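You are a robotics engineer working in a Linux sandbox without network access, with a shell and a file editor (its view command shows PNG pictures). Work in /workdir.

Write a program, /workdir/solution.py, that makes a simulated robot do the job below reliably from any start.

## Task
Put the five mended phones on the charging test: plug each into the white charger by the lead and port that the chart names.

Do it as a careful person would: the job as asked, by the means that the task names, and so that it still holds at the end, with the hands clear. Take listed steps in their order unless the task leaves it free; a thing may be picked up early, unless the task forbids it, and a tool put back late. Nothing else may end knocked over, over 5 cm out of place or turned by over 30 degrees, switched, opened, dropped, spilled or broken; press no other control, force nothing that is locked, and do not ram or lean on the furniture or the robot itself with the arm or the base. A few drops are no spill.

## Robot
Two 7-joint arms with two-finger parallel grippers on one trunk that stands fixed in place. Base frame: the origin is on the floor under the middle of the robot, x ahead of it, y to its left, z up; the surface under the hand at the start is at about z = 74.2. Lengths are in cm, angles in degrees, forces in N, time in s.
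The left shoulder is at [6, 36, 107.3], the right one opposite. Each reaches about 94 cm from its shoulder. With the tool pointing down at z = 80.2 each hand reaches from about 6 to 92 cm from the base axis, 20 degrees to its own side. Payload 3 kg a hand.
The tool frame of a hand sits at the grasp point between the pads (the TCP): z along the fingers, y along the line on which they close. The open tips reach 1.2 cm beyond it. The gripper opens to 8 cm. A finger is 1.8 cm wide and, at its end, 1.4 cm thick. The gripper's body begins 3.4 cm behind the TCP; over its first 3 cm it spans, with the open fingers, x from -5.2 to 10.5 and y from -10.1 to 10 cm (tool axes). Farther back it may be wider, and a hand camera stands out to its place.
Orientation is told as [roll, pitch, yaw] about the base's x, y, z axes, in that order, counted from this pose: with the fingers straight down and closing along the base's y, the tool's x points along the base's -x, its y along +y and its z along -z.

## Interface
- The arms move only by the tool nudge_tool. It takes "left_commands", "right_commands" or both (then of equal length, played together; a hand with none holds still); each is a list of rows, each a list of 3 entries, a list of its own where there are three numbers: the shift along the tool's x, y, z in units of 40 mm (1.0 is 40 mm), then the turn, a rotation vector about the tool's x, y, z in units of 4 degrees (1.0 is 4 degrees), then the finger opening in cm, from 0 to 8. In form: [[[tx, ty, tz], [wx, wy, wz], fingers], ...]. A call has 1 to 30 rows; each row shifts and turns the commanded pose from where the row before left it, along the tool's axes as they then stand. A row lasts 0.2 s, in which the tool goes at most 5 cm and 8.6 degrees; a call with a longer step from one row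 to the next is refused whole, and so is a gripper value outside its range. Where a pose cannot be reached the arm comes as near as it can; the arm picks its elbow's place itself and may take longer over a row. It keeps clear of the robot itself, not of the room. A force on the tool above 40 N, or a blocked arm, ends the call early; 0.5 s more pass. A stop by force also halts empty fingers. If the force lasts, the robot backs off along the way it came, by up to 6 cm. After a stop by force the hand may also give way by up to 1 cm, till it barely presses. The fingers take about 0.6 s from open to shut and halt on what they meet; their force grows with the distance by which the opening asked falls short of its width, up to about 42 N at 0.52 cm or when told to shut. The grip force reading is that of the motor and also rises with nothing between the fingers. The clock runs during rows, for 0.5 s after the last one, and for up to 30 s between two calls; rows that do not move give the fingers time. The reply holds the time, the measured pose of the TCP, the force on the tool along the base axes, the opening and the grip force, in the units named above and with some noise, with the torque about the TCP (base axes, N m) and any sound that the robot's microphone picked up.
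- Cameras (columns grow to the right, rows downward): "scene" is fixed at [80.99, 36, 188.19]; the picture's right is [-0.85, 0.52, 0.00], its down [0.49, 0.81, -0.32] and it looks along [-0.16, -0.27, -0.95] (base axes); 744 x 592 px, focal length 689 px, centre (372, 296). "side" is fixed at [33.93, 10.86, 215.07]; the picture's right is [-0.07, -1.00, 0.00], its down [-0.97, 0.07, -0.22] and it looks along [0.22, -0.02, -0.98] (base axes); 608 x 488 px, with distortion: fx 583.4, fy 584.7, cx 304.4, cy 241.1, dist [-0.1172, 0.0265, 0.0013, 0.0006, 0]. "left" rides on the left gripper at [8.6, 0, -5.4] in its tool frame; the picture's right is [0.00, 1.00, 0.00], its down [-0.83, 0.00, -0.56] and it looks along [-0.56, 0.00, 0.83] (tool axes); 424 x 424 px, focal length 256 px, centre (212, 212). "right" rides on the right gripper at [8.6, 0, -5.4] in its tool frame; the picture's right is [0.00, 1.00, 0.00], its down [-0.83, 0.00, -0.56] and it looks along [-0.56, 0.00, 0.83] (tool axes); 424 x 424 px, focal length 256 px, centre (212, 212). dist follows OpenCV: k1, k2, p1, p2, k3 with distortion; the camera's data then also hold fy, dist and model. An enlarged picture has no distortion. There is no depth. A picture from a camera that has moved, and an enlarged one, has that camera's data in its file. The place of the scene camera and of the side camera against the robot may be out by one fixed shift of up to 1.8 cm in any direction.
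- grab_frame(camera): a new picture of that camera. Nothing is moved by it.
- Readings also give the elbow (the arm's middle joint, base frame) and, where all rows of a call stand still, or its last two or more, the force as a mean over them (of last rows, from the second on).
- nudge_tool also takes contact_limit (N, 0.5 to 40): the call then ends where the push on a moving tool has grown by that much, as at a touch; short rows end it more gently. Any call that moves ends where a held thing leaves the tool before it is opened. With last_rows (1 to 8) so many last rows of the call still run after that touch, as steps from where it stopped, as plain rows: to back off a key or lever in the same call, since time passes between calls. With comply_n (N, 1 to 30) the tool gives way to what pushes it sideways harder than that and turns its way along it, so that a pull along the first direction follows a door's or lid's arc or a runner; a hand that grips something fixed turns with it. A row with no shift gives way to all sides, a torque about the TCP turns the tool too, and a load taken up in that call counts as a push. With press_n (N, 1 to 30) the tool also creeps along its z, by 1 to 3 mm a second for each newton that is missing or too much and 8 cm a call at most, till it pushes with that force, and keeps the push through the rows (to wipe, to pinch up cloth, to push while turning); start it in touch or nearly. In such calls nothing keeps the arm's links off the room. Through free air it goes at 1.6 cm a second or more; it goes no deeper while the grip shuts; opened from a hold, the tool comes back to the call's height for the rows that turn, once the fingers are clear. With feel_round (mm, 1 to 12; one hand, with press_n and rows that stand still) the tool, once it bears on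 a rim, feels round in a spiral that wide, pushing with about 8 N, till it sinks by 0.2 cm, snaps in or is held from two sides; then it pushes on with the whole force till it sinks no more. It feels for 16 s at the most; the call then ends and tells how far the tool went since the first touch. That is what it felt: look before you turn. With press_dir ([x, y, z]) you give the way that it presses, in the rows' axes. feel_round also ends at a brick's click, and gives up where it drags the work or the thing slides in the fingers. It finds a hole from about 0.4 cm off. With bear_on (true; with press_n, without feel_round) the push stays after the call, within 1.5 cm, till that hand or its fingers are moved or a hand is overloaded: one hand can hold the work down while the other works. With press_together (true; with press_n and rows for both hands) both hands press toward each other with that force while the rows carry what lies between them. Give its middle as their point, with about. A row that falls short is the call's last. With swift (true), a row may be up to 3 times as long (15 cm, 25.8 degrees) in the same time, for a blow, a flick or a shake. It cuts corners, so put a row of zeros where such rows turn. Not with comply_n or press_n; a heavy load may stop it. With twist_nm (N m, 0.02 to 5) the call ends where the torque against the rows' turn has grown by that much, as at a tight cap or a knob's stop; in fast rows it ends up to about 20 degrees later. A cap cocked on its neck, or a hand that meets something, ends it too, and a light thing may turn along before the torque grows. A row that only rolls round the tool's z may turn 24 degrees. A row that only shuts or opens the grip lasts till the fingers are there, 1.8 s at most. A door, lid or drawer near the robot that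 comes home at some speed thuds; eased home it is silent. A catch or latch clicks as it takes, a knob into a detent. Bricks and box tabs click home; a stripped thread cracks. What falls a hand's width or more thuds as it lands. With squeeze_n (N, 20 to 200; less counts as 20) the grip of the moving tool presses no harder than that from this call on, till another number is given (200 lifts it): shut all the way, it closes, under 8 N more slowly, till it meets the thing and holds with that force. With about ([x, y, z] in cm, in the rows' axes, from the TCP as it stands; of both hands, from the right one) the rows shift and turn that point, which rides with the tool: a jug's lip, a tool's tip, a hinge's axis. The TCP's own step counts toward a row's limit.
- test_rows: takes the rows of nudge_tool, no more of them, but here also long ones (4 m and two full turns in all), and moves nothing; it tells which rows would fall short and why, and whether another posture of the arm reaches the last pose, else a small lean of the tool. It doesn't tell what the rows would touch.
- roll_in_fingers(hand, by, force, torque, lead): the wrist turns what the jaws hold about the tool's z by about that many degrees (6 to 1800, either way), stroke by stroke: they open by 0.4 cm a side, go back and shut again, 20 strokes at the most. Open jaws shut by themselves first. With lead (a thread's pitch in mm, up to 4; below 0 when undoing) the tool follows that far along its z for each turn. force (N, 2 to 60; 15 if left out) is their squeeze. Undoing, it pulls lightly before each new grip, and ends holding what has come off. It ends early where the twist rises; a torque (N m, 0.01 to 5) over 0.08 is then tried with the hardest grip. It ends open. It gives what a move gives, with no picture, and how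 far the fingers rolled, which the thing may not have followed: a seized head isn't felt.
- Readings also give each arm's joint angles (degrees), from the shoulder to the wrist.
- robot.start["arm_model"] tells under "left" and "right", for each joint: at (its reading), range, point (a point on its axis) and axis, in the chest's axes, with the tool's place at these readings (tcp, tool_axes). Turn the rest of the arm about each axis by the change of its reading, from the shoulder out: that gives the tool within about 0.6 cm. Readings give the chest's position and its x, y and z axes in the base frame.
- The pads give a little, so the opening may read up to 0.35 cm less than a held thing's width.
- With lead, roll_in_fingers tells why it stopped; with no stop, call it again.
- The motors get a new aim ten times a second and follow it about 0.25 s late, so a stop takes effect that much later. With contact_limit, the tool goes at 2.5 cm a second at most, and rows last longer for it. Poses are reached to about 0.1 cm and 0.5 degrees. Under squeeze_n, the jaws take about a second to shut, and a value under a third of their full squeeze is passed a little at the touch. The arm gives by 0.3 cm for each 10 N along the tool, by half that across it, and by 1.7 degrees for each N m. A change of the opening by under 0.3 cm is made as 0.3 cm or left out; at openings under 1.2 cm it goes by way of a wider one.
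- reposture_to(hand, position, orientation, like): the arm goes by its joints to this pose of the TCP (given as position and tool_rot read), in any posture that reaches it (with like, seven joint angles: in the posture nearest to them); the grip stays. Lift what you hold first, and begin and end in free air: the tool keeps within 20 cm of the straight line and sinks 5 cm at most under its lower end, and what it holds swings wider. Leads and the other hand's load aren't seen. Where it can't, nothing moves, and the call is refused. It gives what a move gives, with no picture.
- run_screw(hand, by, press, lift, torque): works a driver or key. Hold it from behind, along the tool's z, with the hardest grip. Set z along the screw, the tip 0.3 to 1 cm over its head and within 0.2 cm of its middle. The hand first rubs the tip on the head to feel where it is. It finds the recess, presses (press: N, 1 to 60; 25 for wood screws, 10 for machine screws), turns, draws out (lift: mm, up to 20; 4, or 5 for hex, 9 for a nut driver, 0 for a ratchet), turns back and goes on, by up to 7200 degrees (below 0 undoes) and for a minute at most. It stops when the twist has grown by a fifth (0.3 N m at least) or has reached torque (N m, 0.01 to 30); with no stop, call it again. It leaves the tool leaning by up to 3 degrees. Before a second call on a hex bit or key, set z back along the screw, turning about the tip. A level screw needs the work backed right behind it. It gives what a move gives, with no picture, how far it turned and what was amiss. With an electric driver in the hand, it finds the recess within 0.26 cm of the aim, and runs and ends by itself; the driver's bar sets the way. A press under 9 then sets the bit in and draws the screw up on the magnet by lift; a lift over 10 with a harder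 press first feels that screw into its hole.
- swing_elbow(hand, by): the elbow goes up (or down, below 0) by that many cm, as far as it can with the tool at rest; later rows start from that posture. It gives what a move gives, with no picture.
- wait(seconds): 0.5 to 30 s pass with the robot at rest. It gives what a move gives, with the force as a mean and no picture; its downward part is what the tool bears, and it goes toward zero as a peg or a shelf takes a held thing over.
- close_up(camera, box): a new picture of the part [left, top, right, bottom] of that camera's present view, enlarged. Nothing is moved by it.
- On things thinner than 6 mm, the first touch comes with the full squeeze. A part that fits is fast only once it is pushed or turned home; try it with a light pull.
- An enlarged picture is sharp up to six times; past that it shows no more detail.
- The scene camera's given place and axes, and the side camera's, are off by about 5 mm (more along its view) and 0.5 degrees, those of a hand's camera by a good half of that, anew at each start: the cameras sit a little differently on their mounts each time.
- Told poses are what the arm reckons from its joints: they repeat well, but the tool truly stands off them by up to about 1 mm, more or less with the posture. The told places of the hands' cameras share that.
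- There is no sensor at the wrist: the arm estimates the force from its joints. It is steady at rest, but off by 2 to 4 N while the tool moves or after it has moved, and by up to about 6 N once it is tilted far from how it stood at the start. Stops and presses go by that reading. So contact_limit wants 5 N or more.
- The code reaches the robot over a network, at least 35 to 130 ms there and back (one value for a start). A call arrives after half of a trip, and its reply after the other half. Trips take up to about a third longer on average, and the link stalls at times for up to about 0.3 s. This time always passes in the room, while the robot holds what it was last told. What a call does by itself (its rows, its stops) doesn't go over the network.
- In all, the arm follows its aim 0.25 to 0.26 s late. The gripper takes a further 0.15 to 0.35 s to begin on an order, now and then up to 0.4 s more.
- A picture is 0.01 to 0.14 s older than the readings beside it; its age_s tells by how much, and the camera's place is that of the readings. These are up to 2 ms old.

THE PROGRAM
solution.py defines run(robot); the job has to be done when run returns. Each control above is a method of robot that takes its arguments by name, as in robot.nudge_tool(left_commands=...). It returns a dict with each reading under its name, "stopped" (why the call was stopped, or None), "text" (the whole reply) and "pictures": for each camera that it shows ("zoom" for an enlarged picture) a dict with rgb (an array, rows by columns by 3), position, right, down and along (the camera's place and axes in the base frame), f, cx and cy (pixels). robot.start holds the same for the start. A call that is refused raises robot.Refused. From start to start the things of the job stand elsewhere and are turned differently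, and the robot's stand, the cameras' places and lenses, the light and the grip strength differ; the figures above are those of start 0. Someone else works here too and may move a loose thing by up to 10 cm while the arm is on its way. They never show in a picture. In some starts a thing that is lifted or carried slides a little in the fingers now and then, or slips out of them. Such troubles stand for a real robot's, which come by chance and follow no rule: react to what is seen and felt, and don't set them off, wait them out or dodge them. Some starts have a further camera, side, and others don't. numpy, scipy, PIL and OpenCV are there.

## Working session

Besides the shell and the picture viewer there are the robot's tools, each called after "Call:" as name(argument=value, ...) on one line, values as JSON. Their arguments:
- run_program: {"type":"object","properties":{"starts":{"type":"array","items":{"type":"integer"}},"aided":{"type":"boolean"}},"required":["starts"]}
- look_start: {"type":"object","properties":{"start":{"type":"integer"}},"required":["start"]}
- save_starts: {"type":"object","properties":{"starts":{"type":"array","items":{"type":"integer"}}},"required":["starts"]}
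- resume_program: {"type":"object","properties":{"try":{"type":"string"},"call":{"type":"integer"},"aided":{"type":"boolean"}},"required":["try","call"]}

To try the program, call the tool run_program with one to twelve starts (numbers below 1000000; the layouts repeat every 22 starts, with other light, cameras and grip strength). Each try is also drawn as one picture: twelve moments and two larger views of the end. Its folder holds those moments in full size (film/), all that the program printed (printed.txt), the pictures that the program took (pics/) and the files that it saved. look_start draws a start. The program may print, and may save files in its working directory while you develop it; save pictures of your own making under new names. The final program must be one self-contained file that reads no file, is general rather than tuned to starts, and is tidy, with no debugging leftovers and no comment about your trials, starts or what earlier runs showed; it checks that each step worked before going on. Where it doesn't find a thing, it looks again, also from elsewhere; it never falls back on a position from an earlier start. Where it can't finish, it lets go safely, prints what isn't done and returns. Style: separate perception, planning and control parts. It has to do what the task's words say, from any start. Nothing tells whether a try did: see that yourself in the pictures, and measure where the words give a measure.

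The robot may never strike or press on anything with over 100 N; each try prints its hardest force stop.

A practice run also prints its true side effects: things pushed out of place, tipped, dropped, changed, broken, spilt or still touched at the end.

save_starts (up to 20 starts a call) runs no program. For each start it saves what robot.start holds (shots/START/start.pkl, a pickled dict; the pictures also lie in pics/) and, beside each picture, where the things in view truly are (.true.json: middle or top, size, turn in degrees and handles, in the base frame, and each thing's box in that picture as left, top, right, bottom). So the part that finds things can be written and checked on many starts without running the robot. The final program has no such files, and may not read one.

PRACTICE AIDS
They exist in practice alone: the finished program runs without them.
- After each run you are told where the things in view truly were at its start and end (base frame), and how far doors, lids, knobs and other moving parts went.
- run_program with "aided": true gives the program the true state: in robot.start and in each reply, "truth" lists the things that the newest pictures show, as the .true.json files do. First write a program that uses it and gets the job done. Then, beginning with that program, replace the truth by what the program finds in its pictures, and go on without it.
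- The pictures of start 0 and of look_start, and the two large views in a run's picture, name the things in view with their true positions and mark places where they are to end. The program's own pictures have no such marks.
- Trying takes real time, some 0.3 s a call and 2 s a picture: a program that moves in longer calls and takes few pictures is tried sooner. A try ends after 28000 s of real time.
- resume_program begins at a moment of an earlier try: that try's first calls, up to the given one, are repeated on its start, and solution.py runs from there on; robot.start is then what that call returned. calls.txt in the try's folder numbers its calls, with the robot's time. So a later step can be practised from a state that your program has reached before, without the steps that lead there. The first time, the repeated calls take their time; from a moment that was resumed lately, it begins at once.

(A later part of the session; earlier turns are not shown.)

```bash
cd /workdir && cat src/f_plan.py
```

```text
# ========================================================================== planning

GRASP_PITCH = -15.0
CORD_OPENING = 1.4
FINGER_THICKNESS = 1.45
STAGE = 5.0
STANDOFF = 2.6
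TRAVEL_Z = PHONE_TOP + 5.0
CLEAR_Z = PHONE_TOP + 14.0
HANGING_Z = MAT_Z + CORD_LENGTH + 4.5


@dataclass(frozen=True)
class Pose:
    """A pose of the TCP; a negative pitch tilts the fingers the way that the yaw points."""
    position: np.ndarray
    pitch: float
    yaw: float
    roll: float = 0.0

    @property
    def axes(self):
        return tool_axes(self.pitch, self.yaw, self.roll)

    @property
    def along(self):
        pitch = np.radians(self.pitch)
        return lift(-np.sin(pitch) * heading_vector(self.yaw), -np.cos(pitch))

    def shifted(self, shift):
        return replace(self, position=self.position + shift)

    def moved(self, ahead=0.0, left=0.0, up=0.0):
        """Shifted level along and across its own yaw, and upward."""
        return self.shifted(lift(ahead * heading_vector(self.yaw) + left * heading_vector(self.yaw + 90), up))

    def toward(self, heading, distance):
        return self.shifted(lift(distance * heading_vector(heading), 0))

    def at(self, z):
        return replace(self, position=lift(self.position, z))


REST = {"left": Pose(np.array([32.0, 37.0, 138.0]), 0.0, 0.0),
        "right": Pose(np.array([32.0, -45.0, 138.0]), 0.0, 0.0)}
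READY = {"left": Pose(np.array([35.0, 30.0, 102.0]), 0.0, 0.0),
         "right": Pose(np.array([35.0, -36.0, 102.0]), 0.0, 0.0)}


def touch_height(pitch):
    """How far above a surface the TCP is when the finger tips touch it."""
    return 1.2 * np.cos(np.radians(pitch)) + 0.9 * abs(np.sin(np.radians(pitch)))


def hold_of(kind):
    """Where the middle of a plug's body lies from the TCP, ahead and up, when held to plug in."""
    return 1.62 - kind.length / 2, kind.height / 2 - touch_height(GRASP_PITCH) - 0.06


def plug_grasp(kind, middle, heading):
    """The pose that holds a level plug, whose body has that middle, for plugging in."""
    ahead, up = hold_of(kind)
    return Pose(np.asarray(middle), GRASP_PITCH, heading).moved(-ahead, up=-up)


def seated_grasp(kind, port, heading):
    return plug_grasp(kind, port, heading).moved(-kind.length / 2)


@dataclass(frozen=True)
class Hold:
    """How a plug sits in the fingers: its middle in the tool's frame, and the pitch and roll that level it."""
    kind: PlugKind
    middle: np.ndarray
    pitch: float
    roll: float

    def tip(self, pose):
        """Where the end of its metal is with the hand at a pose."""
        ahead = tool_axes(self.pitch, 0.0, self.roll)[0]
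        return pose.position + pose.axes @ (self.middle + (self.kind.length / 2 + self.kind.metal) * ahead)

    def pointing(self, tip, heading):
        """The pose in which it lies level with that heading, and the end of its metal is at tip."""
        pose = Pose(tip, self.pitch, heading, self.roll)
        return pose.shifted(tip - self.tip(pose))


@dataclass(frozen=True)
class Grip:
    """How the hand stands to what it takes: its pitch, its turn, and how far back the TCP is."""
    pitch: float
    turn: float
    back: float

    def pose(self, xy, heading):
        return Pose(lift(xy, MAT_Z + touch_height(self.pitch)), self.pitch, heading + self.turn).moved(-self.back)


CARRYING_GRIPS = [Grip(pitch, turn, -1.2 * np.sin(np.radians(pitch)))
                  for turn in (0.0, 180.0) for pitch in (GRASP_PITCH, 0.0)]


def plugging_grip(kind):
    return Grip(GRASP_PITCH, 0.0, hold_of(kind)[0])


class Linkage:
    """The joints of one arm. Postures are rows of seven angles, and many are worked at once."""

    def __init__(self, model, chest):
        self.zero, self.stops, self.lines = (np.array(model[name], float) for name in ("at", "range", "axis"))
        self.points, self.tcp = (np.add(model[name], chest) for name in ("point", "tcp"))
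        self.tool = np.transpose(model["tool_axes"])

    def place(self, postures):
        """The points and the axes of the joints, the TCP, and the tool's axes."""
        turn, shift = np.tile(np.eye(3), (len(postures), 1, 1)), 0
        points, lines = [], []
        for point, line, angles in zip(self.points, self.lines, (postures - self.zero).T):
            points.append(turn @ point + shift)
            lines.append(turn @ line)
            turn = turn @ Rotation.from_rotvec(np.outer(angles, line), degrees=True).as_matrix()
            shift = points[-1] - turn @ point
        return np.stack(points, axis=1), np.stack(lines, axis=1), turn @ self.tcp + shift, turn @ self.tool

    def follow(self, postures, path):
        """The postures at each pose of a path; like the robot, it moves the joints as little as it can."""
        trail = [postures]
        for pose in path:
            points, lines, tcp, tool = self.place(trail[-1])
            rates = np.concatenate([np.cross(lines, tcp[:, None] - points) / 100, lines], axis=2)
            turn = Rotation.from_matrix(pose.axes @ tool.transpose(0, 2, 1)).as_rotvec()
            miss = np.hstack([(pose.position - tcp) / 100, turn])[..., None]
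            steps = rates @ np.linalg.solve(rates.transpose(0, 2, 1) @ rates + 1e-4 * np.eye(6), miss)
            trail.append(trail[-1] + np.clip(np.degrees(steps[..., 0]), -20, 20))
        return np.array(trail)

    def elbows(self, trail):
        return self.place(trail.reshape(-1, 7))[0][:, 3].reshape(*trail.shape[:-1], 3)

    def slack(self, trail):
        """How many degrees the joint that is nearest to a stop has left."""
        return np.minimum(trail - self.stops[:, 0], self.stops[:, 1] - trail).min(axis=-1)


class Reach:
    """What each arm can get to, with its wrist's turn between the stops and its elbow off the wall."""

    UPPER_ARM, FOREARM, WRIST_OFFSET, HAND, ELBOW_RADIUS = 32.65, 39.25, 8.8, 20.7, 12.5

    def __init__(self, start):
        self.arms = {hand: Linkage(start["arm_model"][hand], start["chest position"]) for hand in HANDS}
        self.shoulders = {hand: arm.points[0] for hand, arm in self.arms.items()}
        self.senses = {hand: np.sign(arm.lines[[0, 2, 6], 2]) for hand, arm in self.arms.items()}
        self.stops = {hand: self.senses[hand][2] * arm.stops[6] for hand, arm in self.arms.items()}
        self.wall = self.shoulders["left"][1] + 18

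    def wrist(self, hand, pose):
        return pose.position - self.HAND * pose.along - self.shoulders[hand]

    def elbow_room(self, hand, pose):
        """How far the elbow, which leans back when the hand is high and near, keeps from the left wall."""
        ahead, left, up = np.moveaxis(self.wrist(hand, pose), -1, 0)
        level = np.hypot(ahead, left)
        stretch = np.hypot(level - self.WRIST_OFFSET, up)
        cosine = (stretch ** 2 + self.UPPER_ARM ** 2 - self.FOREARM ** 2) / (2 * self.UPPER_ARM * stretch)
        lean = self.UPPER_ARM * np.cos(np.arcsin(up / stretch) + np.arccos(np.clip(cosine, -1, 1)))
        return self.wall - self.ELBOW_RADIUS - self.shoulders[hand][1] - lean * np.clip(2 * left / level, -1, 1)

    def twist(self, hand, pose):
        """How far the wrist is turned from the middle of its range, and the yaw of that middle."""
        wrist = self.wrist(hand, pose)
        middle = np.degrees(np.arctan2(wrist[..., 1], wrist[..., 0])) + self.stops[hand].mean()
        return wrap(pose.yaw - middle), middle

    def yaw(self, hand, pose):
        """The pose's yaw, counted so that the wrist passes no stop between any two of them."""
        return sum(self.twist(hand, pose))

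    def margin(self, hand, pose):
        """Room to spare in cm, with 4 degrees at the wrist counted as one; below 0 out of reach."""
        wrist, along = self.wrist(hand, pose), pose.along
        depth = np.sum(wrist * along, axis=-1)
        across = np.linalg.norm(wrist - depth[..., None] * along, axis=-1)
        turn = np.ptp(self.stops[hand]) / 2 - np.abs(self.twist(hand, pose)[0])
        resting = REST[HANDS[1 - HANDS.index(hand)]].position
        apart = np.linalg.norm(self.shoulders[hand] + wrist - resting, axis=-1)
        slack = self.UPPER_ARM + self.FOREARM - np.hypot(depth, across - self.WRIST_OFFSET)
        return np.minimum.reduce([slack, turn / 4, apart - 30, self.elbow_room(hand, pose) + 2])

    def path(self, hand, poses, stride):
        """The way from the first pose through the others, a stride at a time."""
        corners = np.array([[*pose.position, pose.pitch, self.yaw(hand, pose), pose.roll] for pose in poses])
        path = []
        for start, end in zip(corners, corners[1:]):
            count = max(np.linalg.norm((end - start)[:3]) / stride, np.linalg.norm((end - start)[3:]) / 7.5, 1)
            path += [Pose(point[:3], *point[3:]) for point in np.linspace(start, end, int(np.ceil(count)) + 1)[1:]]
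        return path

    def trail(self, hand, postures, poses):
        return self.arms[hand].follow(np.atleast_2d(postures), self.path(hand, poses, 3.0))

    def wall_room(self, hand, trail):
        """How far the elbow keeps from the wall all along each trail of postures."""
        return self.wall - self.ELBOW_RADIUS - self.arms[hand].elbows(trail)[..., 1].max(axis=0)

    def strain(self, hand, trail):
        """How near each trail of postures comes to the wall and to the joints' stops; 0 if it keeps well off."""
        slack = self.arms[hand].slack(trail).min(axis=0)
        return 2 * np.maximum(4 - self.wall_room(hand, trail), 0) + np.maximum(12 - slack, 0) / 3

    def best_posture(self, hand, now, poses):
        """The posture to take up at the first pose, coming from the present one, to go on through the others."""
        arm, bearing = self.arms[hand], heading_of(self.wrist(hand, poses[0]))
        turns = [(bearing - swivel, swivel, self.yaw(hand, poses[0]) - bearing) for swivel in span(100, 10)]
        seeds = np.tile([0, 10, 0, 100, 0, 70, 0.0], (len(turns), 1))
        seeds[:, [0, 2, 6]] = self.senses[hand] * turns
        postures = arm.follow(seeds, poses[:1] * 20)[-1]
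        trail = self.trail(hand, postures, poses)
        cost = self.strain(hand, trail) + 0.7 * self.strain(hand, np.linspace(now, postures, 12)[1:])
        cost += 0.01 * np.linalg.norm(postures - now, axis=1) + 0.02 * np.abs(trail[..., 2]).mean(axis=0)
        cost += 9 * np.linalg.norm(arm.place(postures)[2] - poses[0].position, axis=1)
        return postures[np.argmin(cost - 0.25 * arm.elbows(trail)[..., 2].mean(axis=0))]

    def best_hand(self, pose, liked=None):
        return max(HANDS, key=lambda hand: min(self.margin(hand, pose), 6) + (hand == liked))


def box_points(xs, ys, zs):
    return grid(*(np.linspace(a, b, int(abs(b - a) / 1.5) + 2) for a, b in (xs, ys, zs)))


HAND_POINTS = np.vstack([
    box_points((-0.9, 0.9), (-2.7, 2.7), (1.2, 0)),
    box_points((-1.3, 1.3), (-3.9, 3.9), (-1.5, -3.4)),
    box_points((-1.9, 1.9), (-10.2, 10.2), (-3.4, -4.5)),
    box_points((-3.2, 3.2), (-10.2, 10.2), (-5.5, -7)),
    box_points((-5.2, -2.5), (-1.7, 1.7), (-3.8, -6.5)),
    box_points((6.8, 11.8), (-2.2, 2.2), (-3.8, -6.5)),
    grid(np.array([-9, 9]), np.array([-9, 9]), np.array([-21])),
])


def obstacles(station, leads):
    """The boxes that the hand must not meet, with the rack's feet, the chart, the wall and the next bench."""
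    boxes = fixed_boxes(station, leads)
    boxes += [(*RACK[:2], -RACK[2] - 2, RACK[2] + 2, MAT_Z + 0.8), (-99, RACK[0] + 3, -99, 99, 150),
              (-99, 99, LEFT_WALL - 3, 99, 150), (-99, 23, -99, -38, MAT_Z + 3.5)]
    for out, aside in station.local([phone.front for phone in station.phones]):
        boxes.append((0, out, aside - 3.2, aside + 3.2, PHONE_TOP))
    return boxes


def loop_boxes(station, leads):
    """The boxes in which the cords of these leads hang once both of their ends are plugged in."""
    boxes = []
    for lead in leads:
        right, left = sorted(station.local(lead.port(kind, station))[1] for kind in KINDS)
        spread = max(1, 4 - (left - right) / 2)
        boxes += [(0, near, right - spread, left + spread, MAT_Z + height)
                  for near, height in ((9, 6.3), (13, 4.8), (21, 2.8))]
    return boxes


def hand_fits(station, boxes, pose):
    points = pose.position + HAND_POINTS @ pose.axes.T
    tops = np.reshape(boxes, (-1, 5))[:, -1]
    return np.all((station.gaps(boxes, points) > 0.6) | (points[:, 2:] > tops + 0.35))


def widest_opening(station, leads, pose):
    """How far fingers that are down at the table can open without meeting what is fixed on it."""
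    room = station.gaps(fixed_boxes(station, leads), pose.position).min()
    return float(np.clip(2 * (room - FINGER_THICKNESS - 0.7), 3.4, 7.5))


def grounded(station, pose, opening):
    """A pose made for the mat, lowered to the table if the open fingers are beyond the mat's edge."""
    half = opening / 2 + FINGER_THICKNESS
    tips = placed(grid(span(1.2, 1.2), span(half, half)), pose.position, np.float64(pose.yaw))
    return pose.moved(up=-MAT_THICKNESS * (station.local(tips)[:, 0].min() > MAT_EDGE))


def finger_room(scene, lead, length, xy, heading, width, opening):
    """How far the cords and plugs round a grasp, that far along a lead, keep from the patch that the fingers sweep."""
    axes = np.column_stack([heading_vector(heading), heading_vector(heading + 90)])
    own, others = (np.abs((points - xy) @ axes) for points in (scene.clutter[lead], scene.others(lead)))
    grasped = width / 2 + np.where(np.abs(scene.lengths[lead] - length) > 5, 0.2, 0.65)
    points = np.vstack([own[own[:, 1] > grasped], others])
    return np.max(points - (1.0, opening / 2 + FINGER_THICKNESS), axis=1).min(initial=9)


def crowding(room):
    return 40 * ramp(room, 0.1, -0.6) + 2 * ramp(room, 1.0, 0.1)


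@dataclass
class Step:
    """Take a lead at xy and plug it in, or lay it down at goal.

    by_cord is how far behind the plug it is taken; way has the poses that lay the rest of it.
    """
    cost: float
    lead: Lead
    kind: PlugKind
    hand: str
    grip: Grip
    xy: np.ndarray
    heading: float
    by_cord: float = 0.0
    goal: Pose = None
    way: tuple = ()

    @property
    def grasp(self):
        return self.grip.pose(self.xy, self.heading)

    def dearer(self, extra, **changes):
        return replace(self, cost=self.cost + extra, **changes)

    def route(self, start, station):
        """The poses from the table to above the goal, or toward the port.

        A lead that is to be laid out is lifted till it hangs free. A plug that hangs from its
        cord is taken beyond the goal, so that it lands first and is drawn straight.
        """
        height = 6.5 + min(self.by_cord, 3) if self.goal else 9.0
        from_under_rack = np.clip(8 - station.local(start.position)[0], 0, 4)
        poses = [start.toward(station.heading, -from_under_rack).moved(up=height)]
        if self.way:
            top, middle = self.way
            poses += [poses[0].at(top.position[2] + 4), top.moved(up=4), top, middle]
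        if self.goal:
            beyond = self.goal.toward(self.goal.yaw - self.grip.turn, min(self.by_cord, 8))
            poses.append(beyond.moved(up=2 + 1.5 * self.by_cord if self.way else height))
        elif self.kind is SMALL:
            aside = np.mean([station.local(place)[1] for place in (self.lead.port(SMALL, station), self.xy)])
            poses.append(Pose(lift(station.place(15, 0.7 * aside), MAT_Z + 16), GRASP_PITCH, station.heading))
        return poses

    def course(self, station):
        """All that the hand goes through, from the grasp to above where it lets go."""
        end = self.goal or seated_grasp(self.kind, self.lead.port(self.kind, station), station.heading)
        return [self.grasp, *self.route(self.grasp, station), end, end.at(CLEAR_Z)]


def cheapest(steps):
    return min(filter(None, steps), key=lambda step: step.cost, default=None)


class Planner:
    """Chooses the next step, and steers round what has gone wrong before.

    Leads that lie on top, or before the charger, come first. A finished lead hangs in a loop
    that a hand could catch in, so all small plugs are laid clear of the loops before the first.
    """

    EASY = 8.0
    HOPELESS = 99.0

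    def __init__(self, reach):
        self.reach = reach
        self.tried, self.failed, self.upended = [], [], []

    def choose(self, scene, station, leads, kind, busy_hand):
        """The best step for the loose plugs of one kind, or None."""
        self.scene, self.station, self.leads, self.busy_hand = scene, station, leads, busy_hand
        self.boxes = obstacles(station, leads)
        self.loops = loop_boxes(station, [lead for lead in leads if SMALL in lead.plugged])
        loose = [lead for lead in leads if kind not in lead.plugged]
        self.curls = {lead: np.sign(scene.bend(lead, kind) + 40 * lead.curl(station)) or 1 for lead in loose}
        direct = {lead: self.plug_ins(lead, kind) for lead in loose}
        astray = [lead for lead in loose if not any(self.is_in_place(step) for step in direct[lead])]
        steps = []
        for lead in loose:
            rank, burden = self.rank(lead, kind), scene.burden(lead, kind)
            if lead in astray or cheapest(direct[lead]).cost > self.EASY:
                steps += [step.dearer(rank + 5 * burden) for step in self.shifts(lead, kind)]
            too_soon = any(other is not lead for other in astray)
            extra = rank + 5 * burden if kind is LARGE else 18 * burden + 35 * too_soon
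            steps += [step.dearer(extra) for step in direct[lead]]
        return cheapest(map(self.with_lane, steps))

    def note(self, step, badly_placed):
        self.tried.append((step.lead, step.kind, step.goal is None))
        if badly_placed:
            self.failed.append(step.xy)
        elif step.goal and self.is_kinked(step.lead, step.kind):
            self.upended.append((step.lead, step.goal.position[:2]))

    def unkinking(self, step):
        """The step that lays a plug, found on its edge, far off, where its cord takes another shape; or None."""
        self.upended.append((step.lead, step.xy))
        return self.with_goal(replace(step, way=()), *self.spots(step.lead, step.kind))

    def is_kinked(self, lead, kind):
        """Whether a plug that was felt to be on its edge looks so still; its cord is then taken at the kink."""
        plug = self.scene.plugs.get((lead, kind))
        return (plug is None or plug.on_edge) and any(owner is lead for owner, _ in self.upended)

    def is_in_place(self, step):
        return step.kind is LARGE or self.beyond_loops(step.xy) > 0

    def beyond_loops(self, xy):
        out, aside = np.moveaxis(self.station.local(xy), -1, 0)
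        return np.hypot(out - 5, 0.85 * aside) - 17.5

    def rank(self, lead, kind):
        """What it costs to leave the leads before the charger lying, and to take this one."""
        away = distances(self.station.place(15.0, 0.0), self.scene.cords[lead, kind][:, :2])
        return 18 * ramp(away, 3, 16) if kind is LARGE else 0

    def priced(self, step):
        tries = self.tried.count((step.lead, step.kind, step.goal is None))
        failures = sum(np.linalg.norm(xy - step.xy) < (3.0 if step.by_cord else 1.5) for xy in self.failed)
        in_loop = not hand_fits(self.station, self.loops, step.grasp)
        swap = step.hand != self.busy_hand
        return step.dearer(3 * tries + 18 * failures + in_loop * (10 if step.goal else 3) + 0.4 * swap)

    def seated(self, lead, kind):
        return seated_grasp(kind, lead.port(kind, self.station), self.station.heading)

    def kinks(self, lead, hand, start, end, turn=0.0):
        """Whether the wrist must turn a small plug the wrong way round, which leaves a kink in its cord."""
        most = self.station.heading + turn - 90 * self.curls[lead]
        natural = wrap(end.yaw - most) - wrap(start.yaw - most)
        return np.abs(self.reach.yaw(hand, end) - self.reach.yaw(hand, start) - natural) > 180

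    def plugging_hands(self, lead, kind):
        margins = {hand: self.reach.margin(hand, self.seated(lead, kind)) for hand in HANDS}
        return [hand for hand in HANDS if margins[hand] >= min(2.5, max(margins.values()))]

    def allowed(self, hand, pose):
        return (min(self.reach.margin(hand, pose), self.reach.margin(hand, pose.moved(up=8))) > 1
                and hand_fits(self.station, self.boxes, pose))

    def plug_grasps(self, lead, kind, hands, grips):
        plug = self.scene.plugs.get((lead, kind))
        if plug is None:
            return []
        room = finger_room(self.scene, lead, from_large(kind, 0), plug.xy, plug.heading, kind.width, kind.width + 0.8)
        cost = crowding(room) + 10 * ramp(plug.score, 0.7, 0.5) + 30 * self.is_kinked(lead, kind)
        steps = [Step(cost, lead, kind, hand, grip, plug.xy, plug.heading) for hand, grip in product(hands, grips)]
        return [step for step in steps if self.allowed(step.hand, step.grasp)]

    def cord_grasps(self, lead, kind):
        cord, steps = self.scene.cords[lead, kind], []
        best = self.scene.kink(lead, kind) if self.is_kinked(lead, kind) else 0
        for index in range(2, len(cord) - 2, 2):
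            piece, xy, length = cord[index - 2:index + 3], cord[index, :2], cord[index, 4]
            if 1.9 < length < 22 and piece[:, 3].min() > 0.25:
                heading = heading_of(heading_vector(piece[:, 2]).sum(axis=0))
                room = finger_room(self.scene, lead, from_large(kind, length), xy, heading, CORD_THICKNESS, CORD_OPENING)
                at_mat_edge = -1.5 < self.station.local(xy)[0] - MAT_EDGE < 2.3
                cost = 2 + 0.7 * abs(length - best) + crowding(room) + 10 * at_mat_edge
                steps += [Step(cost, lead, kind, hand, grip, xy, heading, length)
                          for hand, grip in product(HANDS, CARRYING_GRIPS)]
        return [step for step in steps if self.allowed(step.hand, step.grasp)]

    def plug_ins(self, lead, kind):
        steps = self.plug_grasps(lead, kind, self.plugging_hands(lead, kind), [plugging_grip(kind)])
        seated = self.seated(lead, kind)
        return [self.priced(step).dearer(4 * (kind is SMALL and self.kinks(lead, step.hand, step.grasp, seated)))
                for step in steps]

    def shifts(self, lead, kind):
        spots, cost = self.spots(lead, kind)
        steps = self.plug_grasps(lead, kind, HANDS, CARRYING_GRIPS) + self.cord_grasps(lead, kind)
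        return [self.priced(step) for step in (self.with_goal(step, spots, cost) for step in steps) if step]

    def spot_cost(self, lead, kind, xy, heading):
        """How poor each place and heading would be for taking that plug up again."""
        body = placed(grid(span(2, 1), np.zeros(1)), xy, heading)
        twin = self.scene.plugs.get((lead, SMALL)) if kind is LARGE else None
        around = [self.scene.others(lead), *(twin.ahead(distance) for distance in span(3, 1) if twin)]
        room = distances(body, np.vstack(around)).min(axis=1)
        grasp, seated = plugging_grip(kind).pose(xy, heading), self.seated(lead, kind)
        awkward = np.min([6 * ramp(self.reach.margin(hand, grasp), 8, 2)
                          + 4 * (kind is SMALL) * self.kinks(lead, hand, grasp, seated)
                          for hand in self.plugging_hands(lead, kind)], axis=0)
        out, aside = self.station.local(xy).T
        cost = 14 * ramp(room, 3.4, 0.8) + 4 * ramp(room, 7, 3.4) + awkward
        if kind is SMALL:
            phone = self.station.local(lead.port(SMALL, self.station))[1]
            cost += 12 * ramp(self.beyond_loops(xy), 5, 1) + 0.15 * np.abs(aside - 1.4 * phone)
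        return cost + self.HOPELESS * ((out > 38) | (out < 11) | (np.abs(aside) > 31))

    def covering(self, lead, *corners):
        """How much it would hinder if this lead's cord lay along each line through the corners."""
        line = np.concatenate([np.linspace(a, b, 12, axis=1) for a, b in zip(corners, corners[1:])], axis=1)
        plugs = [plug.xy for (owner, _), plug in self.scene.plugs.items() if owner is not lead]
        waiting = [self.scene.clutter[other] for other in self.leads if other is not lead and not other.plugged]
        passing, crossing = (distances(line, np.vstack([np.empty((0, 2)), *points])).min(axis=1)
                             for points in (plugs, waiting))
        return 9 * ramp(passing, 5, 2) + 3 * ramp(crossing, 2.5, 1)

    def lanes(self, lead, tail, inward, legs):
        """The ways that a cord could lie with its own bend, from where it leaves its large plug.

        Gives the heading toward that plug and the place of the bend, the heading toward the bend
        and the place of the small plug, and how much each way hinders.
        """
        swing, bend, leg = grid(span(70, 7), np.arange(20.0, 131, 10), legs).T
        first = inward + swing
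        second = first + self.curls[lead] * bend
        apex = tail - leg[:, None] * heading_vector(first)
        spot = apex - (leg[:, None] + 2) * heading_vector(second)
        cost = self.covering(lead, np.broadcast_to(tail, apex.shape), apex, spot)
        cost += np.abs(swing) / 25 + np.abs(bend - 85) / 25 + (max(legs) - leg) / 2
        return first, apex, second, spot, cost + self.HOPELESS * (self.station.local(spot)[:, 0] > 42)

    def spots(self, lead, kind):
        """Rows of (x, y, heading) where a plug could be laid, and how poor each is."""
        station, scene = self.station, self.scene
        if kind is LARGE:
            out, aside, turn = grid(np.arange(14.0, 38, 1.5), span(30, 1.5), span(80, 40)).T
            xy, heading = station.place(out, aside), station.heading + turn
            cost = 0.3 * np.abs(out - 15) + 0.05 * np.abs(aside) + np.abs(turn) / 30
        else:
            legs = CORD_LENGTH / 2 - np.array([1, 3, 6])
            _, _, heading, xy, cost = self.lanes(lead, lead.anchor(LARGE, station)[:2], station.heading, legs)
            heading = heading + 180
        cost += self.spot_cost(lead, kind, xy, heading)
        if (lead, kind) in scene.plugs:
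            cost += 6 * ramp(np.linalg.norm(xy - scene.plugs[lead, kind].xy, axis=1), 4, 2)
        for owner, place in self.upended:
            cost += 20 * (owner is lead) * ramp(np.linalg.norm(xy - place, axis=1), 16, 4)
        return np.column_stack([xy, heading]), cost

    def can_hang(self, step):
        return step.by_cord <= 4.5 and self.reach.margin(step.hand, step.grasp.at(HANGING_Z + 5.5)) > 1.5

    def with_goal(self, step, spots, cost):
        """The step that lays what is grasped down so that the plug comes to the best spot.

        A free lead that cannot be lifted till it hangs is dragged far, which draws its ends apart.
        """
        kind, heading = step.kind, spots[:, 2]
        behind = step.by_cord + STRAIN_RELIEF + kind.length / 2 if step.by_cord else 0
        xy = spots[:, :2] - behind * heading_vector(heading)
        goals = step.grip.pose(xy, heading)
        turn = np.abs(self.reach.yaw(step.hand, goals) - self.reach.yaw(step.hand, step.grasp))
        cost = cost + 0.006 * turn + 6 * (turn > 200) + step.grip.turn / 360
        cost += self.HOPELESS * ((self.reach.margin(step.hand, goals) < 3) | (self.station.local(xy)[:, 0] > 40))
        if kind is SMALL:
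            cost += 25 * self.kinks(step.lead, step.hand, step.grasp, goals, step.grip.turn)
        if other_end(kind) in step.lead.plugged:
            bend = xy - (3 if step.by_cord else 5) * heading_vector(heading)
            stretch = np.linalg.norm(bend - step.lead.anchor(other_end(kind), self.station)[:2], axis=1)
            cost += self.HOPELESS * (stretch + step.by_cord > CORD_LENGTH - 5.5)
        elif not self.can_hang(step):
            cost += 12 * ramp(np.linalg.norm(xy - step.xy, axis=1), CORD_LENGTH, CORD_LENGTH - 8)
        for index in np.argsort(cost)[:min(np.sum(cost < self.HOPELESS), 40)]:
            goal = step.grip.pose(xy[index], heading[index])
            if hand_fits(self.station, self.boxes + self.loops, goal):
                return step.dearer(self.EASY + cost[index], goal=goal)
        return None

    def with_lane(self, step):
        """The step with a way down that lays the hanging lead out, its small plug in the open."""
        lead, turn = step.lead, step.grip.turn
        if lead.plugged:
            return step
        dragged = step.dearer(15)
        if not self.can_hang(step):
            return dragged
        end = step.goal or self.seated(lead, LARGE).moved(-STAGE)
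        tail = end.toward(end.yaw - turn, -2.6 + STAGE * (step.goal is None)).position[:2]
        inward, apex, landing, spot, cost = self.lanes(lead, tail, end.yaw - turn, [CORD_LENGTH / 2])
        cost += self.spot_cost(lead, SMALL, spot, landing + 180) * (0.3 if step.goal else 1)
        top = Pose(lift(spot + 3.5 * heading_vector(landing), HANGING_Z + 1.5), end.pitch, landing + turn)
        middle = Pose(lift(apex, (HANGING_Z + end.position[2]) / 2), end.pitch, (landing + inward) / 2 + turn)
        for pose in (top.moved(up=4), top, middle):
            unwound = np.abs(self.reach.yaw(step.hand, pose) - self.reach.yaw(step.hand, end)) > 180
            cost += self.HOPELESS * (unwound | (self.reach.margin(step.hand, pose) < 1.5))
        best = np.argmin(cost)
        if cost[best] >= self.HOPELESS:
            return dragged
        way = tuple(Pose(pose.position[best], pose.pitch, pose.yaw[best]) for pose in (top, middle))
        return step.dearer(0.5 * min(cost[best], 28), way=way)
```

```bash
cd /workdir && cat src/d_leads.py; cat dev/h1.py dev/h0.py dev/tr.sh
```

```text
class Tinted:
    """A view in which one lead stands out.

    level is higher on the lead than beside it; solid tells whether a pixel could be the lead.
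    """

    def __init__(self, view, colour):
        self.view = view
        wanted = chroma(colour)
        self.white = abs(wanted) < 0.2
        if self.white:
            least = view.smooth.min(axis=-1)
            self.level = 6 * np.log(view.smooth.max(axis=-1) + 0.04)
            self.solid = (ramp(least / np.percentile(least[::4, ::4], 93), 0.5, 0.72)
                          * ramp(np.abs(view.colour), 0.22, 0.14))
        else:
            turned = view.colour / np.complex64(wanted)
            share = np.maximum(turned.real - 0.8 * np.abs(turned.imag), 0)
            self.level, self.solid = 3.5 * share, ramp(share, 0.3, 0.55)

    def read(self, image, points):
        return sample(image, self.view.pixels(points))

    def step(self, inside, outside):
        """How clearly, from -1 to 1, the lead is at the first points and not at the second."""
        rise = np.tanh(self.read(self.level, inside) - self.read(self.level, outside))
        return np.minimum(rise, self.read(self.solid, inside))

    def ridge(self, xy, heading, z):
        """How clearly a cord runs through those places with those headings."""
        aside = heading_vector(heading + 90)
        left, right = (np.maximum(*(self.step(lift(xy + 0.06 * way, z), lift(xy + gap * way, z))
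                                    for gap in (0.26, 0.4))) for way in (aside, -aside))
        return np.minimum(2 * np.minimum(left, right), (left + right) / 2)


@dataclass
class Plug:
    """A plug as it lies: the middle of its body, where it points, and how well it was seen."""
    kind: PlugKind
    xy: np.ndarray
    heading: float
    score: float
    on_edge: bool = False

    def ahead(self, distance):
        return self.xy + distance * heading_vector(self.heading)

    @property
    def tail(self):
        return self.ahead(-self.kind.length / 2 - STRAIN_RELIEF)


def plug_outline(kind, gap):
    """Pairs of points just inside and outside of a plug's body, as (ahead, left)."""
    long, wide = kind.length / 2, kind.width / 2
    pairs = [((long - gap, 0), (long + kind.metal + 0.25, 0))] * 2
    for side in (-1, 1):
        pairs += [((a, side * (wide - gap)), (a, side * (wide + gap)))
                  for a in np.linspace(0.25 - long, long - 0.25, 6)]
        pairs += [((gap - long, side * c), (-gap - long, side * max(c, 0.38)))
                  for c in wide - np.array([0.22, 0.18, 0.14])]
        pairs += [((long - gap, side * (wide - 0.16)), (long + gap, side * (wide - 0.08)))]
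    return np.array(pairs).transpose(1, 0, 2)


def plug_match(tinted, kind, poses, foot, gap):
    """How well a level plug with its underside at foot fits at each pose (x, y, heading)."""
    xy, heading, top = poses[:, :2], poses[:, 2], foot + kind.height
    inside, outside = (placed(points, xy, heading) for points in plug_outline(kind, gap))
    flank = np.sum((outside - inside) * (tinted.view.position[:2] - inside), axis=-1) > 0
    edge = np.maximum(*(tinted.step(lift(inside, rim), lift(outside, rim)).mean(axis=1)
                        for rim in (top - 0.05, np.where(flank, foot + 0.15, top - 0.05))))
    face = grid(span(0.35, 0.175) * kind.length, span(0.25, 0.25) * kind.width)
    filled = tinted.read(tinted.solid, lift(placed(face, xy, heading), top)).mean(axis=1)
    behind = placed(np.array([[-kind.length / 2 - a, 0] for a in (0.7, 1.0, 1.3)]), xy, heading)
    cord = tinted.ridge(behind, heading[:, None], foot + kind.height / 2).mean(axis=1)
    return 0.85 * edge + 0.15 * cord - (1 - filled)


def fit_plug(tinted, kind, xy, foot, reach=0.4, heading=0.0, turn=180.0):
    """The plug of that kind that fits best near a place and a heading."""
    def match(gap):
        return lambda poses: plug_match(tinted, kind, poses, foot, gap)

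    pixel = np.linalg.norm(lift(xy, foot) - tinted.view.position) / tinted.view.focal
    rough, _ = climb(match(0.2), [*xy, heading], [[(reach, 0.27), (reach, 0.27), (turn, 12)]])
    pose, score = climb(match(np.clip(2 * pixel, 0.07, 0.1)), rough,
                        [[(0.24, 0.06), (0.24, 0.06), (8, 4)], [(0.06, 0.02), (0.06, 0.02), (3, 1)]])
    return Plug(kind, pose[:2], wrap(pose[2]), score)


def fit_loose_plug(tinted, kind, xy, heading):
    """The plug that fits best on the table near a place and a heading, flat or on its edge.

    Two cords side by side are as wide as a plug on its edge, but they go on beyond its nose.
    """
    flat, *others = (fit_plug(tinted, shape, xy, MAT_Z, 0.8, heading, 12) for shape in kind.shapes)
    fits = [flat]
    for narrow in others:
        onward = trace_cord(tinted, narrow.ahead(kind.length / 2), narrow.heading, 3.0)
        doubt = 0.1 + 0.1 * np.sum(onward[2:, 3] > 0.25)
        fits.append(replace(narrow, kind=kind, score=narrow.score - doubt, on_edge=True))
    return max(fits, key=lambda plug: plug.score)


def trace_cord(tinted, start, heading, length=CORD_LENGTH):
    """Follow a cord from one end; gives rows of (x, y, heading, clearness), CORD_STEP apart."""
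    z = MAT_Z + CORD_THICKNESS / 2
    turns = np.array([0, -4, 4, -9, 9, -16, 16, -26, 26])
    first = placed(grid(np.zeros(1), span(0.5, 0.1)), start, np.float64(heading))
    paths = np.column_stack([first, np.full(len(first), heading), np.ones(len(first))])[:, None]
    scores = -2 * np.abs(span(0.5, 0.1))
    best, best_score = paths[len(paths) // 2], 0.0
    while len(paths) and paths.shape[1] * CORD_STEP < length:
        headings = paths[:, -1, 2, None] + turns
        places = paths[:, -1, None, :2] + CORD_STEP * heading_vector(headings)
        clear = tinted.ridge(places, headings, z) * tinted.view.shows(lift(places, z))
        totals = (scores[:, None] + np.maximum(clear, 0) - 0.25 - (turns / 32) ** 2).ravel()
        steps = np.dstack([places, headings, clear]).reshape(-1, 4)
        order = np.argsort(-totals)
        _, distinct = np.unique(np.round(steps[order, :3] / (0.12, 0.12, 8)), axis=0, return_index=True)
        order = order[np.sort(distinct)[:150]]
        paths = np.concatenate([paths[order // len(turns)], steps[order, None]], axis=1)
        alive = paths[:, -6:, 3].max(axis=1) > 0.3
        paths, scores = paths[alive], totals[order][alive]
        if len(paths) and scores[0] > best_score:
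            best, best_score = paths[0], scores[0]
    return best


def fit_cord(tinted, xy, heading):
    """The place and heading of the cord that passes near a place, and how clear it is."""
    def clearness(shifts):
        headings = heading + shifts[:, 1]
        middles = xy + shifts[:, :1] * heading_vector(heading + 90)
        line = placed(grid(span(0.9, 0.3), np.zeros(1)), middles, headings)
        return tinted.ridge(line, headings[:, None], MAT_Z + CORD_THICKNESS / 2).mean(axis=1)

    (aside, turn), score = climb(clearness, np.zeros(2), [[(0.9, 0.05), (24, 3)]])
    return xy + aside * heading_vector(heading + 90), heading + turn, score


def plug_candidates(plan, tinted, free):
    """Places of a plan where something as thick and as short as a plug has the lead's colour."""
    level, solid = (tinted.read(image, lift(plan.xy, plan.z)) for image in (tinted.level, tinted.solid))
    thick = cv2.morphologyEx(level, cv2.MORPH_OPEN, disc(0.5 * plan.scale))
    long = np.max([cv2.morphologyEx(thick, cv2.MORPH_OPEN, stroke(5 * plan.scale, heading))
                   for heading in np.arange(0, 180, 22.5)], axis=0)
    bump = blur(np.tanh(thick - long) * solid * free, 0.4 * plan.scale)
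    peaks = np.argwhere((bump > 0.12) & (bump == cv2.dilate(bump, disc(1.2 * plan.scale))))
    peaks = peaks[np.argsort(-bump[peaks[:, 0], peaks[:, 1]])[:10]]
    return plan.places(peaks[:, ::-1])


def find_plugs(plan, tinted, free, kinds):
    """The loose plugs of one lead, at most one of each of those kinds."""
    options = {kind: [(0.82, None)] for kind in kinds}
    for xy, kind in product(plug_candidates(plan, tinted, free), kinds):
        rough = max((fit_plug(tinted, shape, xy, MAT_Z, 0.8) for shape in kind.shapes), key=lambda plug: plug.score)
        if rough.score > 0.5 and plan.read(np.float32(free), rough.xy) > 0:
            ways = [fit_loose_plug(tinted, kind, rough.xy, rough.heading + turn) for turn in (0, 180)]
            for way in ways:
                if way.score > max(0.5, *(other.score - 0.2 for other in ways)):
                    cord = trace_cord(tinted, way.tail, way.heading + 180, 6.0)
                    options[kind].append((way.score + 0.04 * np.sum(cord[1:11, 3] > 0.25), way))

    def merit(choice):
        places = [plug.xy for _, plug in choice if plug]
        apart = all(np.linalg.norm(a - b) > 1.3 for a, b in combinations(places, 2))
        return apart * sum(worth for worth, _ in choice)

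    return {plug.kind: plug for _, plug in max(product(*options.values()), key=merit) if plug}


@dataclass(eq=False)
class Lead:
    """A row of the chart; plugged holds the port that each end has been put into."""
    colour: np.ndarray
    phone: int
    socket: np.ndarray
    plugged: dict = field(default_factory=dict)

    def port(self, kind, station):
        if kind in self.plugged:
            return self.plugged[kind]
        return self.socket if kind is LARGE else lift(station.phones[self.phone].front, SMALL.port_z)

    def curl(self, station):
        """1 if the cord has to turn left on its way from the charger to the phone, and -1 if right."""
        return -1 if station.local(self.port(SMALL, station))[1] > station.local(self.socket)[1] + 1 else 1

    def anchor(self, kind, station):
        """Where the cord leaves an end that is plugged in."""
        return self.plugged[kind] - lift((kind.length + STRAIN_RELIEF) * heading_vector(station.heading), 0)


def match_chart(rows, station, glyphs, sockets):
    """Give each row of the chart its phone, by colour, and its port, by the printed number."""
    unlike = np.array([[abs(chroma(row[0]) - chroma(phone.colour)) for phone in station.phones] for row in rows])
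    alike = np.array([[row[2] @ sign for sign in glyphs] for row in rows])
    order, phones = optimize.linear_sum_assignment(unlike)
    _, ports = optimize.linear_sum_assignment(-alike)
    if unlike[order, phones].max() > 0.17 or np.sort(alike[order, ports])[1] < 0.8:
        raise Trouble("the chart does not match the phones and the charger")
    return [Lead(row[1], phone, sockets[port]) for row, phone, port in zip(rows, phones, ports)]


def fixed_boxes(station, leads):
    """The rack, the charger, its feet and the plugs in their ports, as (far, near, right, left, top)."""
    boxes = [(far, near, -half, half, top) for (far, near, half), top in
             ((RACK, PHONE_TOP), (CHARGER, CHARGER_TOP), (CHARGER_FEET, MAT_Z + 0.5))]
    for lead in leads:
        for kind, port in lead.plugged.items():
            out, aside = station.local(port)
            boxes.append((out, out + kind.length + STRAIN_RELIEF, aside - 0.8, aside + 0.8, port[2] + 0.4))
    return boxes


def open_ground(plan, station, leads):
    """Where a plan shows the table itself, and not what is fixed on it or the shut fingers."""
    view, points = plan.view, lift(plan.xy, plan.z)
    free = plan.seen.copy()
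    for box in fixed_boxes(station, leads):
        for z in np.linspace(plan.z, CHARGER_TOP, 5) if box[-1] == CHARGER_TOP else box[-1:]:
            free &= station.gaps(box, view.at_height(points, z))[..., 0] > 0.45
    rays = (points - view.position) @ view.axes.T @ CAMERA_AXES
    _, y, z = np.moveaxis(CAMERA_PLACE + rays * (0.9 - CAMERA_PLACE[0]) / np.minimum(rays[..., :1], -1e-3), -1, 0)
    return free & ((z > 1.3) | (np.abs(y) > 2.1 - 0.4 * z))


class Scene:
    """How the leads lie.

    plugs, cords and hidden are kept by (lead, kind) for the loose ends. A cord has rows of
    (x, y, heading toward the plug, clearness, length to the plug), and hidden has such rows
    for where it does not show. clutter has the points of each lead, and lengths tells how far
    along the cord they are from the large plug, where that is known.
    """

    def __init__(self, view, station, leads):
        corners = station.place(np.array([50, 50, -10, -10]), np.array([-42, 48, -42, 48]))
        plan = Plan(view, MAT_Z + 0.5, corners.min(axis=0), corners.max(axis=0), 10)
        free = open_ground(plan, station, leads)
        self.plugs, self.cords, self.hidden, self.clutter, self.lengths = {}, {}, {}, {}, {}
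        for lead in leads:
            self.add(lead, Tinted(view, lead.colour), plan, free, station)

    def add(self, lead, tinted, plan, free, station):
        z = MAT_Z + CORD_THICKNESS / 2
        loose = [kind for kind in KINDS if kind not in lead.plugged]
        plugs = find_plugs(plan, tinted, free, loose) if loose else {}
        traces = {kind: trace_cord(tinted, plug.tail, plug.heading + 180) for kind, plug in plugs.items()}
        for kind in lead.plugged:
            start = tinted.view.at_height(lead.anchor(kind, station), z)
            traces[kind] = trace_cord(tinted, start[:2], station.heading + 180)
        for kind in loose:
            if kind in plugs:
                self.plugs[lead, kind] = plugs[kind]
                rows = traces[kind]
                cord = np.column_stack([rows + (0, 0, 180, 0), CORD_STEP * np.arange(len(rows))])
            else:
                rows = traces.get(other_end(kind), np.empty((0, 4)))
                cord = np.column_stack([rows, CORD_LENGTH - CORD_STEP * np.arange(len(rows))])
            fine = np.linspace(cord[:-1], cord[1:], 5, endpoint=False).reshape(-1, 5)
            self.cords[lead, kind] = cord
            self.hidden[lead, kind] = fine[tinted.read(tinted.solid, lift(fine, z)) < 0.3] if len(fine) else fine
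        patches = [(np.empty((0, 2)), np.nan)]
        for kind, rows in traces.items():
            pieces = placed(grid(span(0.17, 0.17), span(0.15, 0.15)), rows[:, :2], rows[:, 2])
            patches += [(piece, from_large(kind, CORD_STEP * index)) for index, piece in enumerate(pieces)]
        for kind, plug in plugs.items():
            body = grid(np.arange(-kind.length / 2, kind.length / 2 + kind.metal, 0.2), span(kind.width / 2, 0.2))
            patches.append((placed(body, plug.xy, plug.heading), from_large(kind, 0.0)))
        if not tinted.white:
            xy = plan.xy[::2, ::2]
            mask = (tinted.read(tinted.solid, lift(xy, plan.z)) > 0.9) & free[::2, ::2]
            patches += [(xy[blob[:, 1], blob[:, 0]], np.nan) for blob in blobs(mask, 12)]
        self.clutter[lead] = np.vstack([points for points, _ in patches])
        self.lengths[lead] = np.concatenate([np.full(len(points), length) for points, length in patches])

    def others(self, lead, among=None):
        """The points of all leads but this one."""
        points = [self.clutter[other] for other in among or self.clutter if other is not lead]
        return np.vstack([np.empty((0, 2)), *points])

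    def bend(self, lead, kind):
        """How far the middle of a cord turns left on its way to the small plug; 0 if that doesn't show."""
        cord = self.cords[lead, kind]
        middle = cord[np.abs(cord[:, 4] - CORD_LENGTH / 2) < 5]
        if len(middle) < 14:
            return 0.0
        near, far = middle[np.argsort(middle[:, 4])[[0, -1]], 2]
        return far - near if kind is LARGE else near - far

    def kink(self, lead, kind):
        """How far from its plug the near half of a cord bends most sharply."""
        cord = self.cords[lead, kind]
        near = cord[cord[:, 4] < CORD_LENGTH / 2 - 2]
        return near[3 + np.argmax(np.abs(near[6:, 2] - near[:-6, 2])), 4] if len(near) > 6 else 0.0

    def burden(self, lead, kind):
        """About how many unfinished leads lie on this one; those near its plug count most."""
        hidden = self.hidden[lead, kind]
        unfinished = [other for other in self.clutter if len(other.plugged) < len(KINDS)]
        covered = hidden[distances(hidden[:, :2], self.others(lead, unfinished)) < 0.4]
        return min(ramp(covered[:, 4], 28, 14).sum() / 4, 3)


# h1.py run:n ... : overlay of held fits
exec(open('/workdir/dev/lib.py').read())
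H={(o['run'],o['n']):o for o in pickle.load(open('/workdir/dev/held.pkl','rb'))}
level=tool_axes(GRASP_PITCH,0.0)
def setup(o):
    kind=LARGE if o['kind']=='large' else SMALL; ahead,up=hold_of(kind)
    return kind,[unpack(p) for p in o['views']],np.array([ahead,0,up])@level
def draw(view,kind,middle,pitch,roll,text=''):
    im=bgr(np.clip(view.rgb*1.0,0,1)**.6,False); R=Rotation.from_euler('yx',[pitch,roll],degrees=True).as_matrix()
    c=grid([-1,1],[-1,1],[-1,1])*(kind.length/2,kind.width/2,kind.height/2); P=view.pixels(middle+c@R@level)
    for i,j in combinations(range(8),2):
        if np.sum(c[i]!=c[j])==1 and (c[i,2]>0 and c[j,2]>0 or c[i,0]<0 and c[j,0]<0): cv2.line(im,tuple(map(int,P[i])),tuple(map(int,P[j])),(255,0,255),1)
    im=np.ascontiguousarray(im[::-1,::-1]); cv2.putText(im,text,(3,20),0,.7,(0,255,255),2); return im
if __name__=='__main__':
    ims=[]
    for a in sys.argv[1:]:
        r,n=a.split(':'); o=H[r[:3]+'_start'+r[4:],int(n)]; kind,views,usual=setup(o)
        m,(p,ro),s=fit_held_plug(views,kind,usual,level)
        ims+=[draw(v,kind,m,p,ro,f'{a} {p:.0f} {ro:.0f} {s:.2f}') for v in views]
    sheet(ims,6,266)
# build held set: small cached copies
exec(open('/workdir/dev/lib.py').read())
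import re,os
out=pickle.load(open('/workdir/dev/held.pkl','rb')) if os.path.exists('/workdir/dev/held.pkl') else []
have={(o['run'],o['n']) for o in out}
for f in sorted(glob.glob('/workdir/runs/0[34]*/log.txt')):
    run=f.split('/')[-2]
    if int(run[:3])<36: continue
    L=open(f).read().split('\n')
    for i,l in enumerate(L):
        m=re.search(r"held d(\d+) \[(\S+), (\S+)\] up (\S+) roll (\S+) score (\S+)(?: true \[(\S+), (\S+)\] up (\S+))?",l)
        if not m or (run,int(m[1])) in have: continue
        d=pickle.load(open(f'/workdir/runs/{run}/d{m[1]}_held.pkl','rb'))
        seat=next((k for k in L[i+1:i+6] if 'seat' in k or 'TROUBLE' in k),'')
        out.append(dict(run=run,n=int(m[1]),views=d['views'],colour=d['colour'],kind=d['kind'],hand=d['hand'],opening=d['state'][d['hand']+'_opening'],old=[float(x) for x in m.groups()[1:6]],true=m[7] and [float(x) for x in m.groups()[6:]],seat=seat.split('] ',1)[-1][:90]))
pickle.dump(out,open('/workdir/dev/held.pkl','wb')); print(len(out),sum(len(o['views'])==2 for o in out))
for o in out:
    t=o['true']; bad=t and (abs(o['old'][1]-t[1])>.22 or abs(o['old'][2]-t[2])>7)
    if bad or o['old'][4]<.8 or abs(o['old'][3])>8: print(o['run'],o['n'],len(o['views']),nm(o['colour']),o['kind'][0],o['opening'],o['old'],t,o['seat'][:9],o['seat'].split('pushes')[-1][:30])
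#!/bin/bash
# tr.sh RUN : steps and troubles only
grep -E "STEP|TROUBLE|   \. |PUSH_HOME|CRASH|swing|!ERR|!true|held .*score 0\.[0-7]" /workdir/runs/$1/log.txt | sed -E "s/^\[([0-9]+) [0-9]+s\]/\1/; s/stopped in row [0-9]+ \((left|right) hand\): //g; s/pitch\/turn\/head/pth/; s/, /,/g; s/ cpu[0-9.]+//; s/the commanded pose.*//; s/'//g; s/\.0([] ,)])/\1/g; s/ (goal None|way \[\]|cord 0 )/ /g; s/\|(0\.9[0-9]|1\.00)\)/)/g; s/contact_limit/cl/; s/(STEP \w)\w+ (\w)\w+ (\w)\w+/\1\U\2\E\3/; s/([0-9]\.[0-9])[0-9]/\1/g; s/a move was stopped: //; s/the force on the tool changed by as much as was asked/contact/" | awk -v a=${2:-0} -v b=${3:-99999} '$1>=a && $1<=b' | cut -c1-${W:-170}
```

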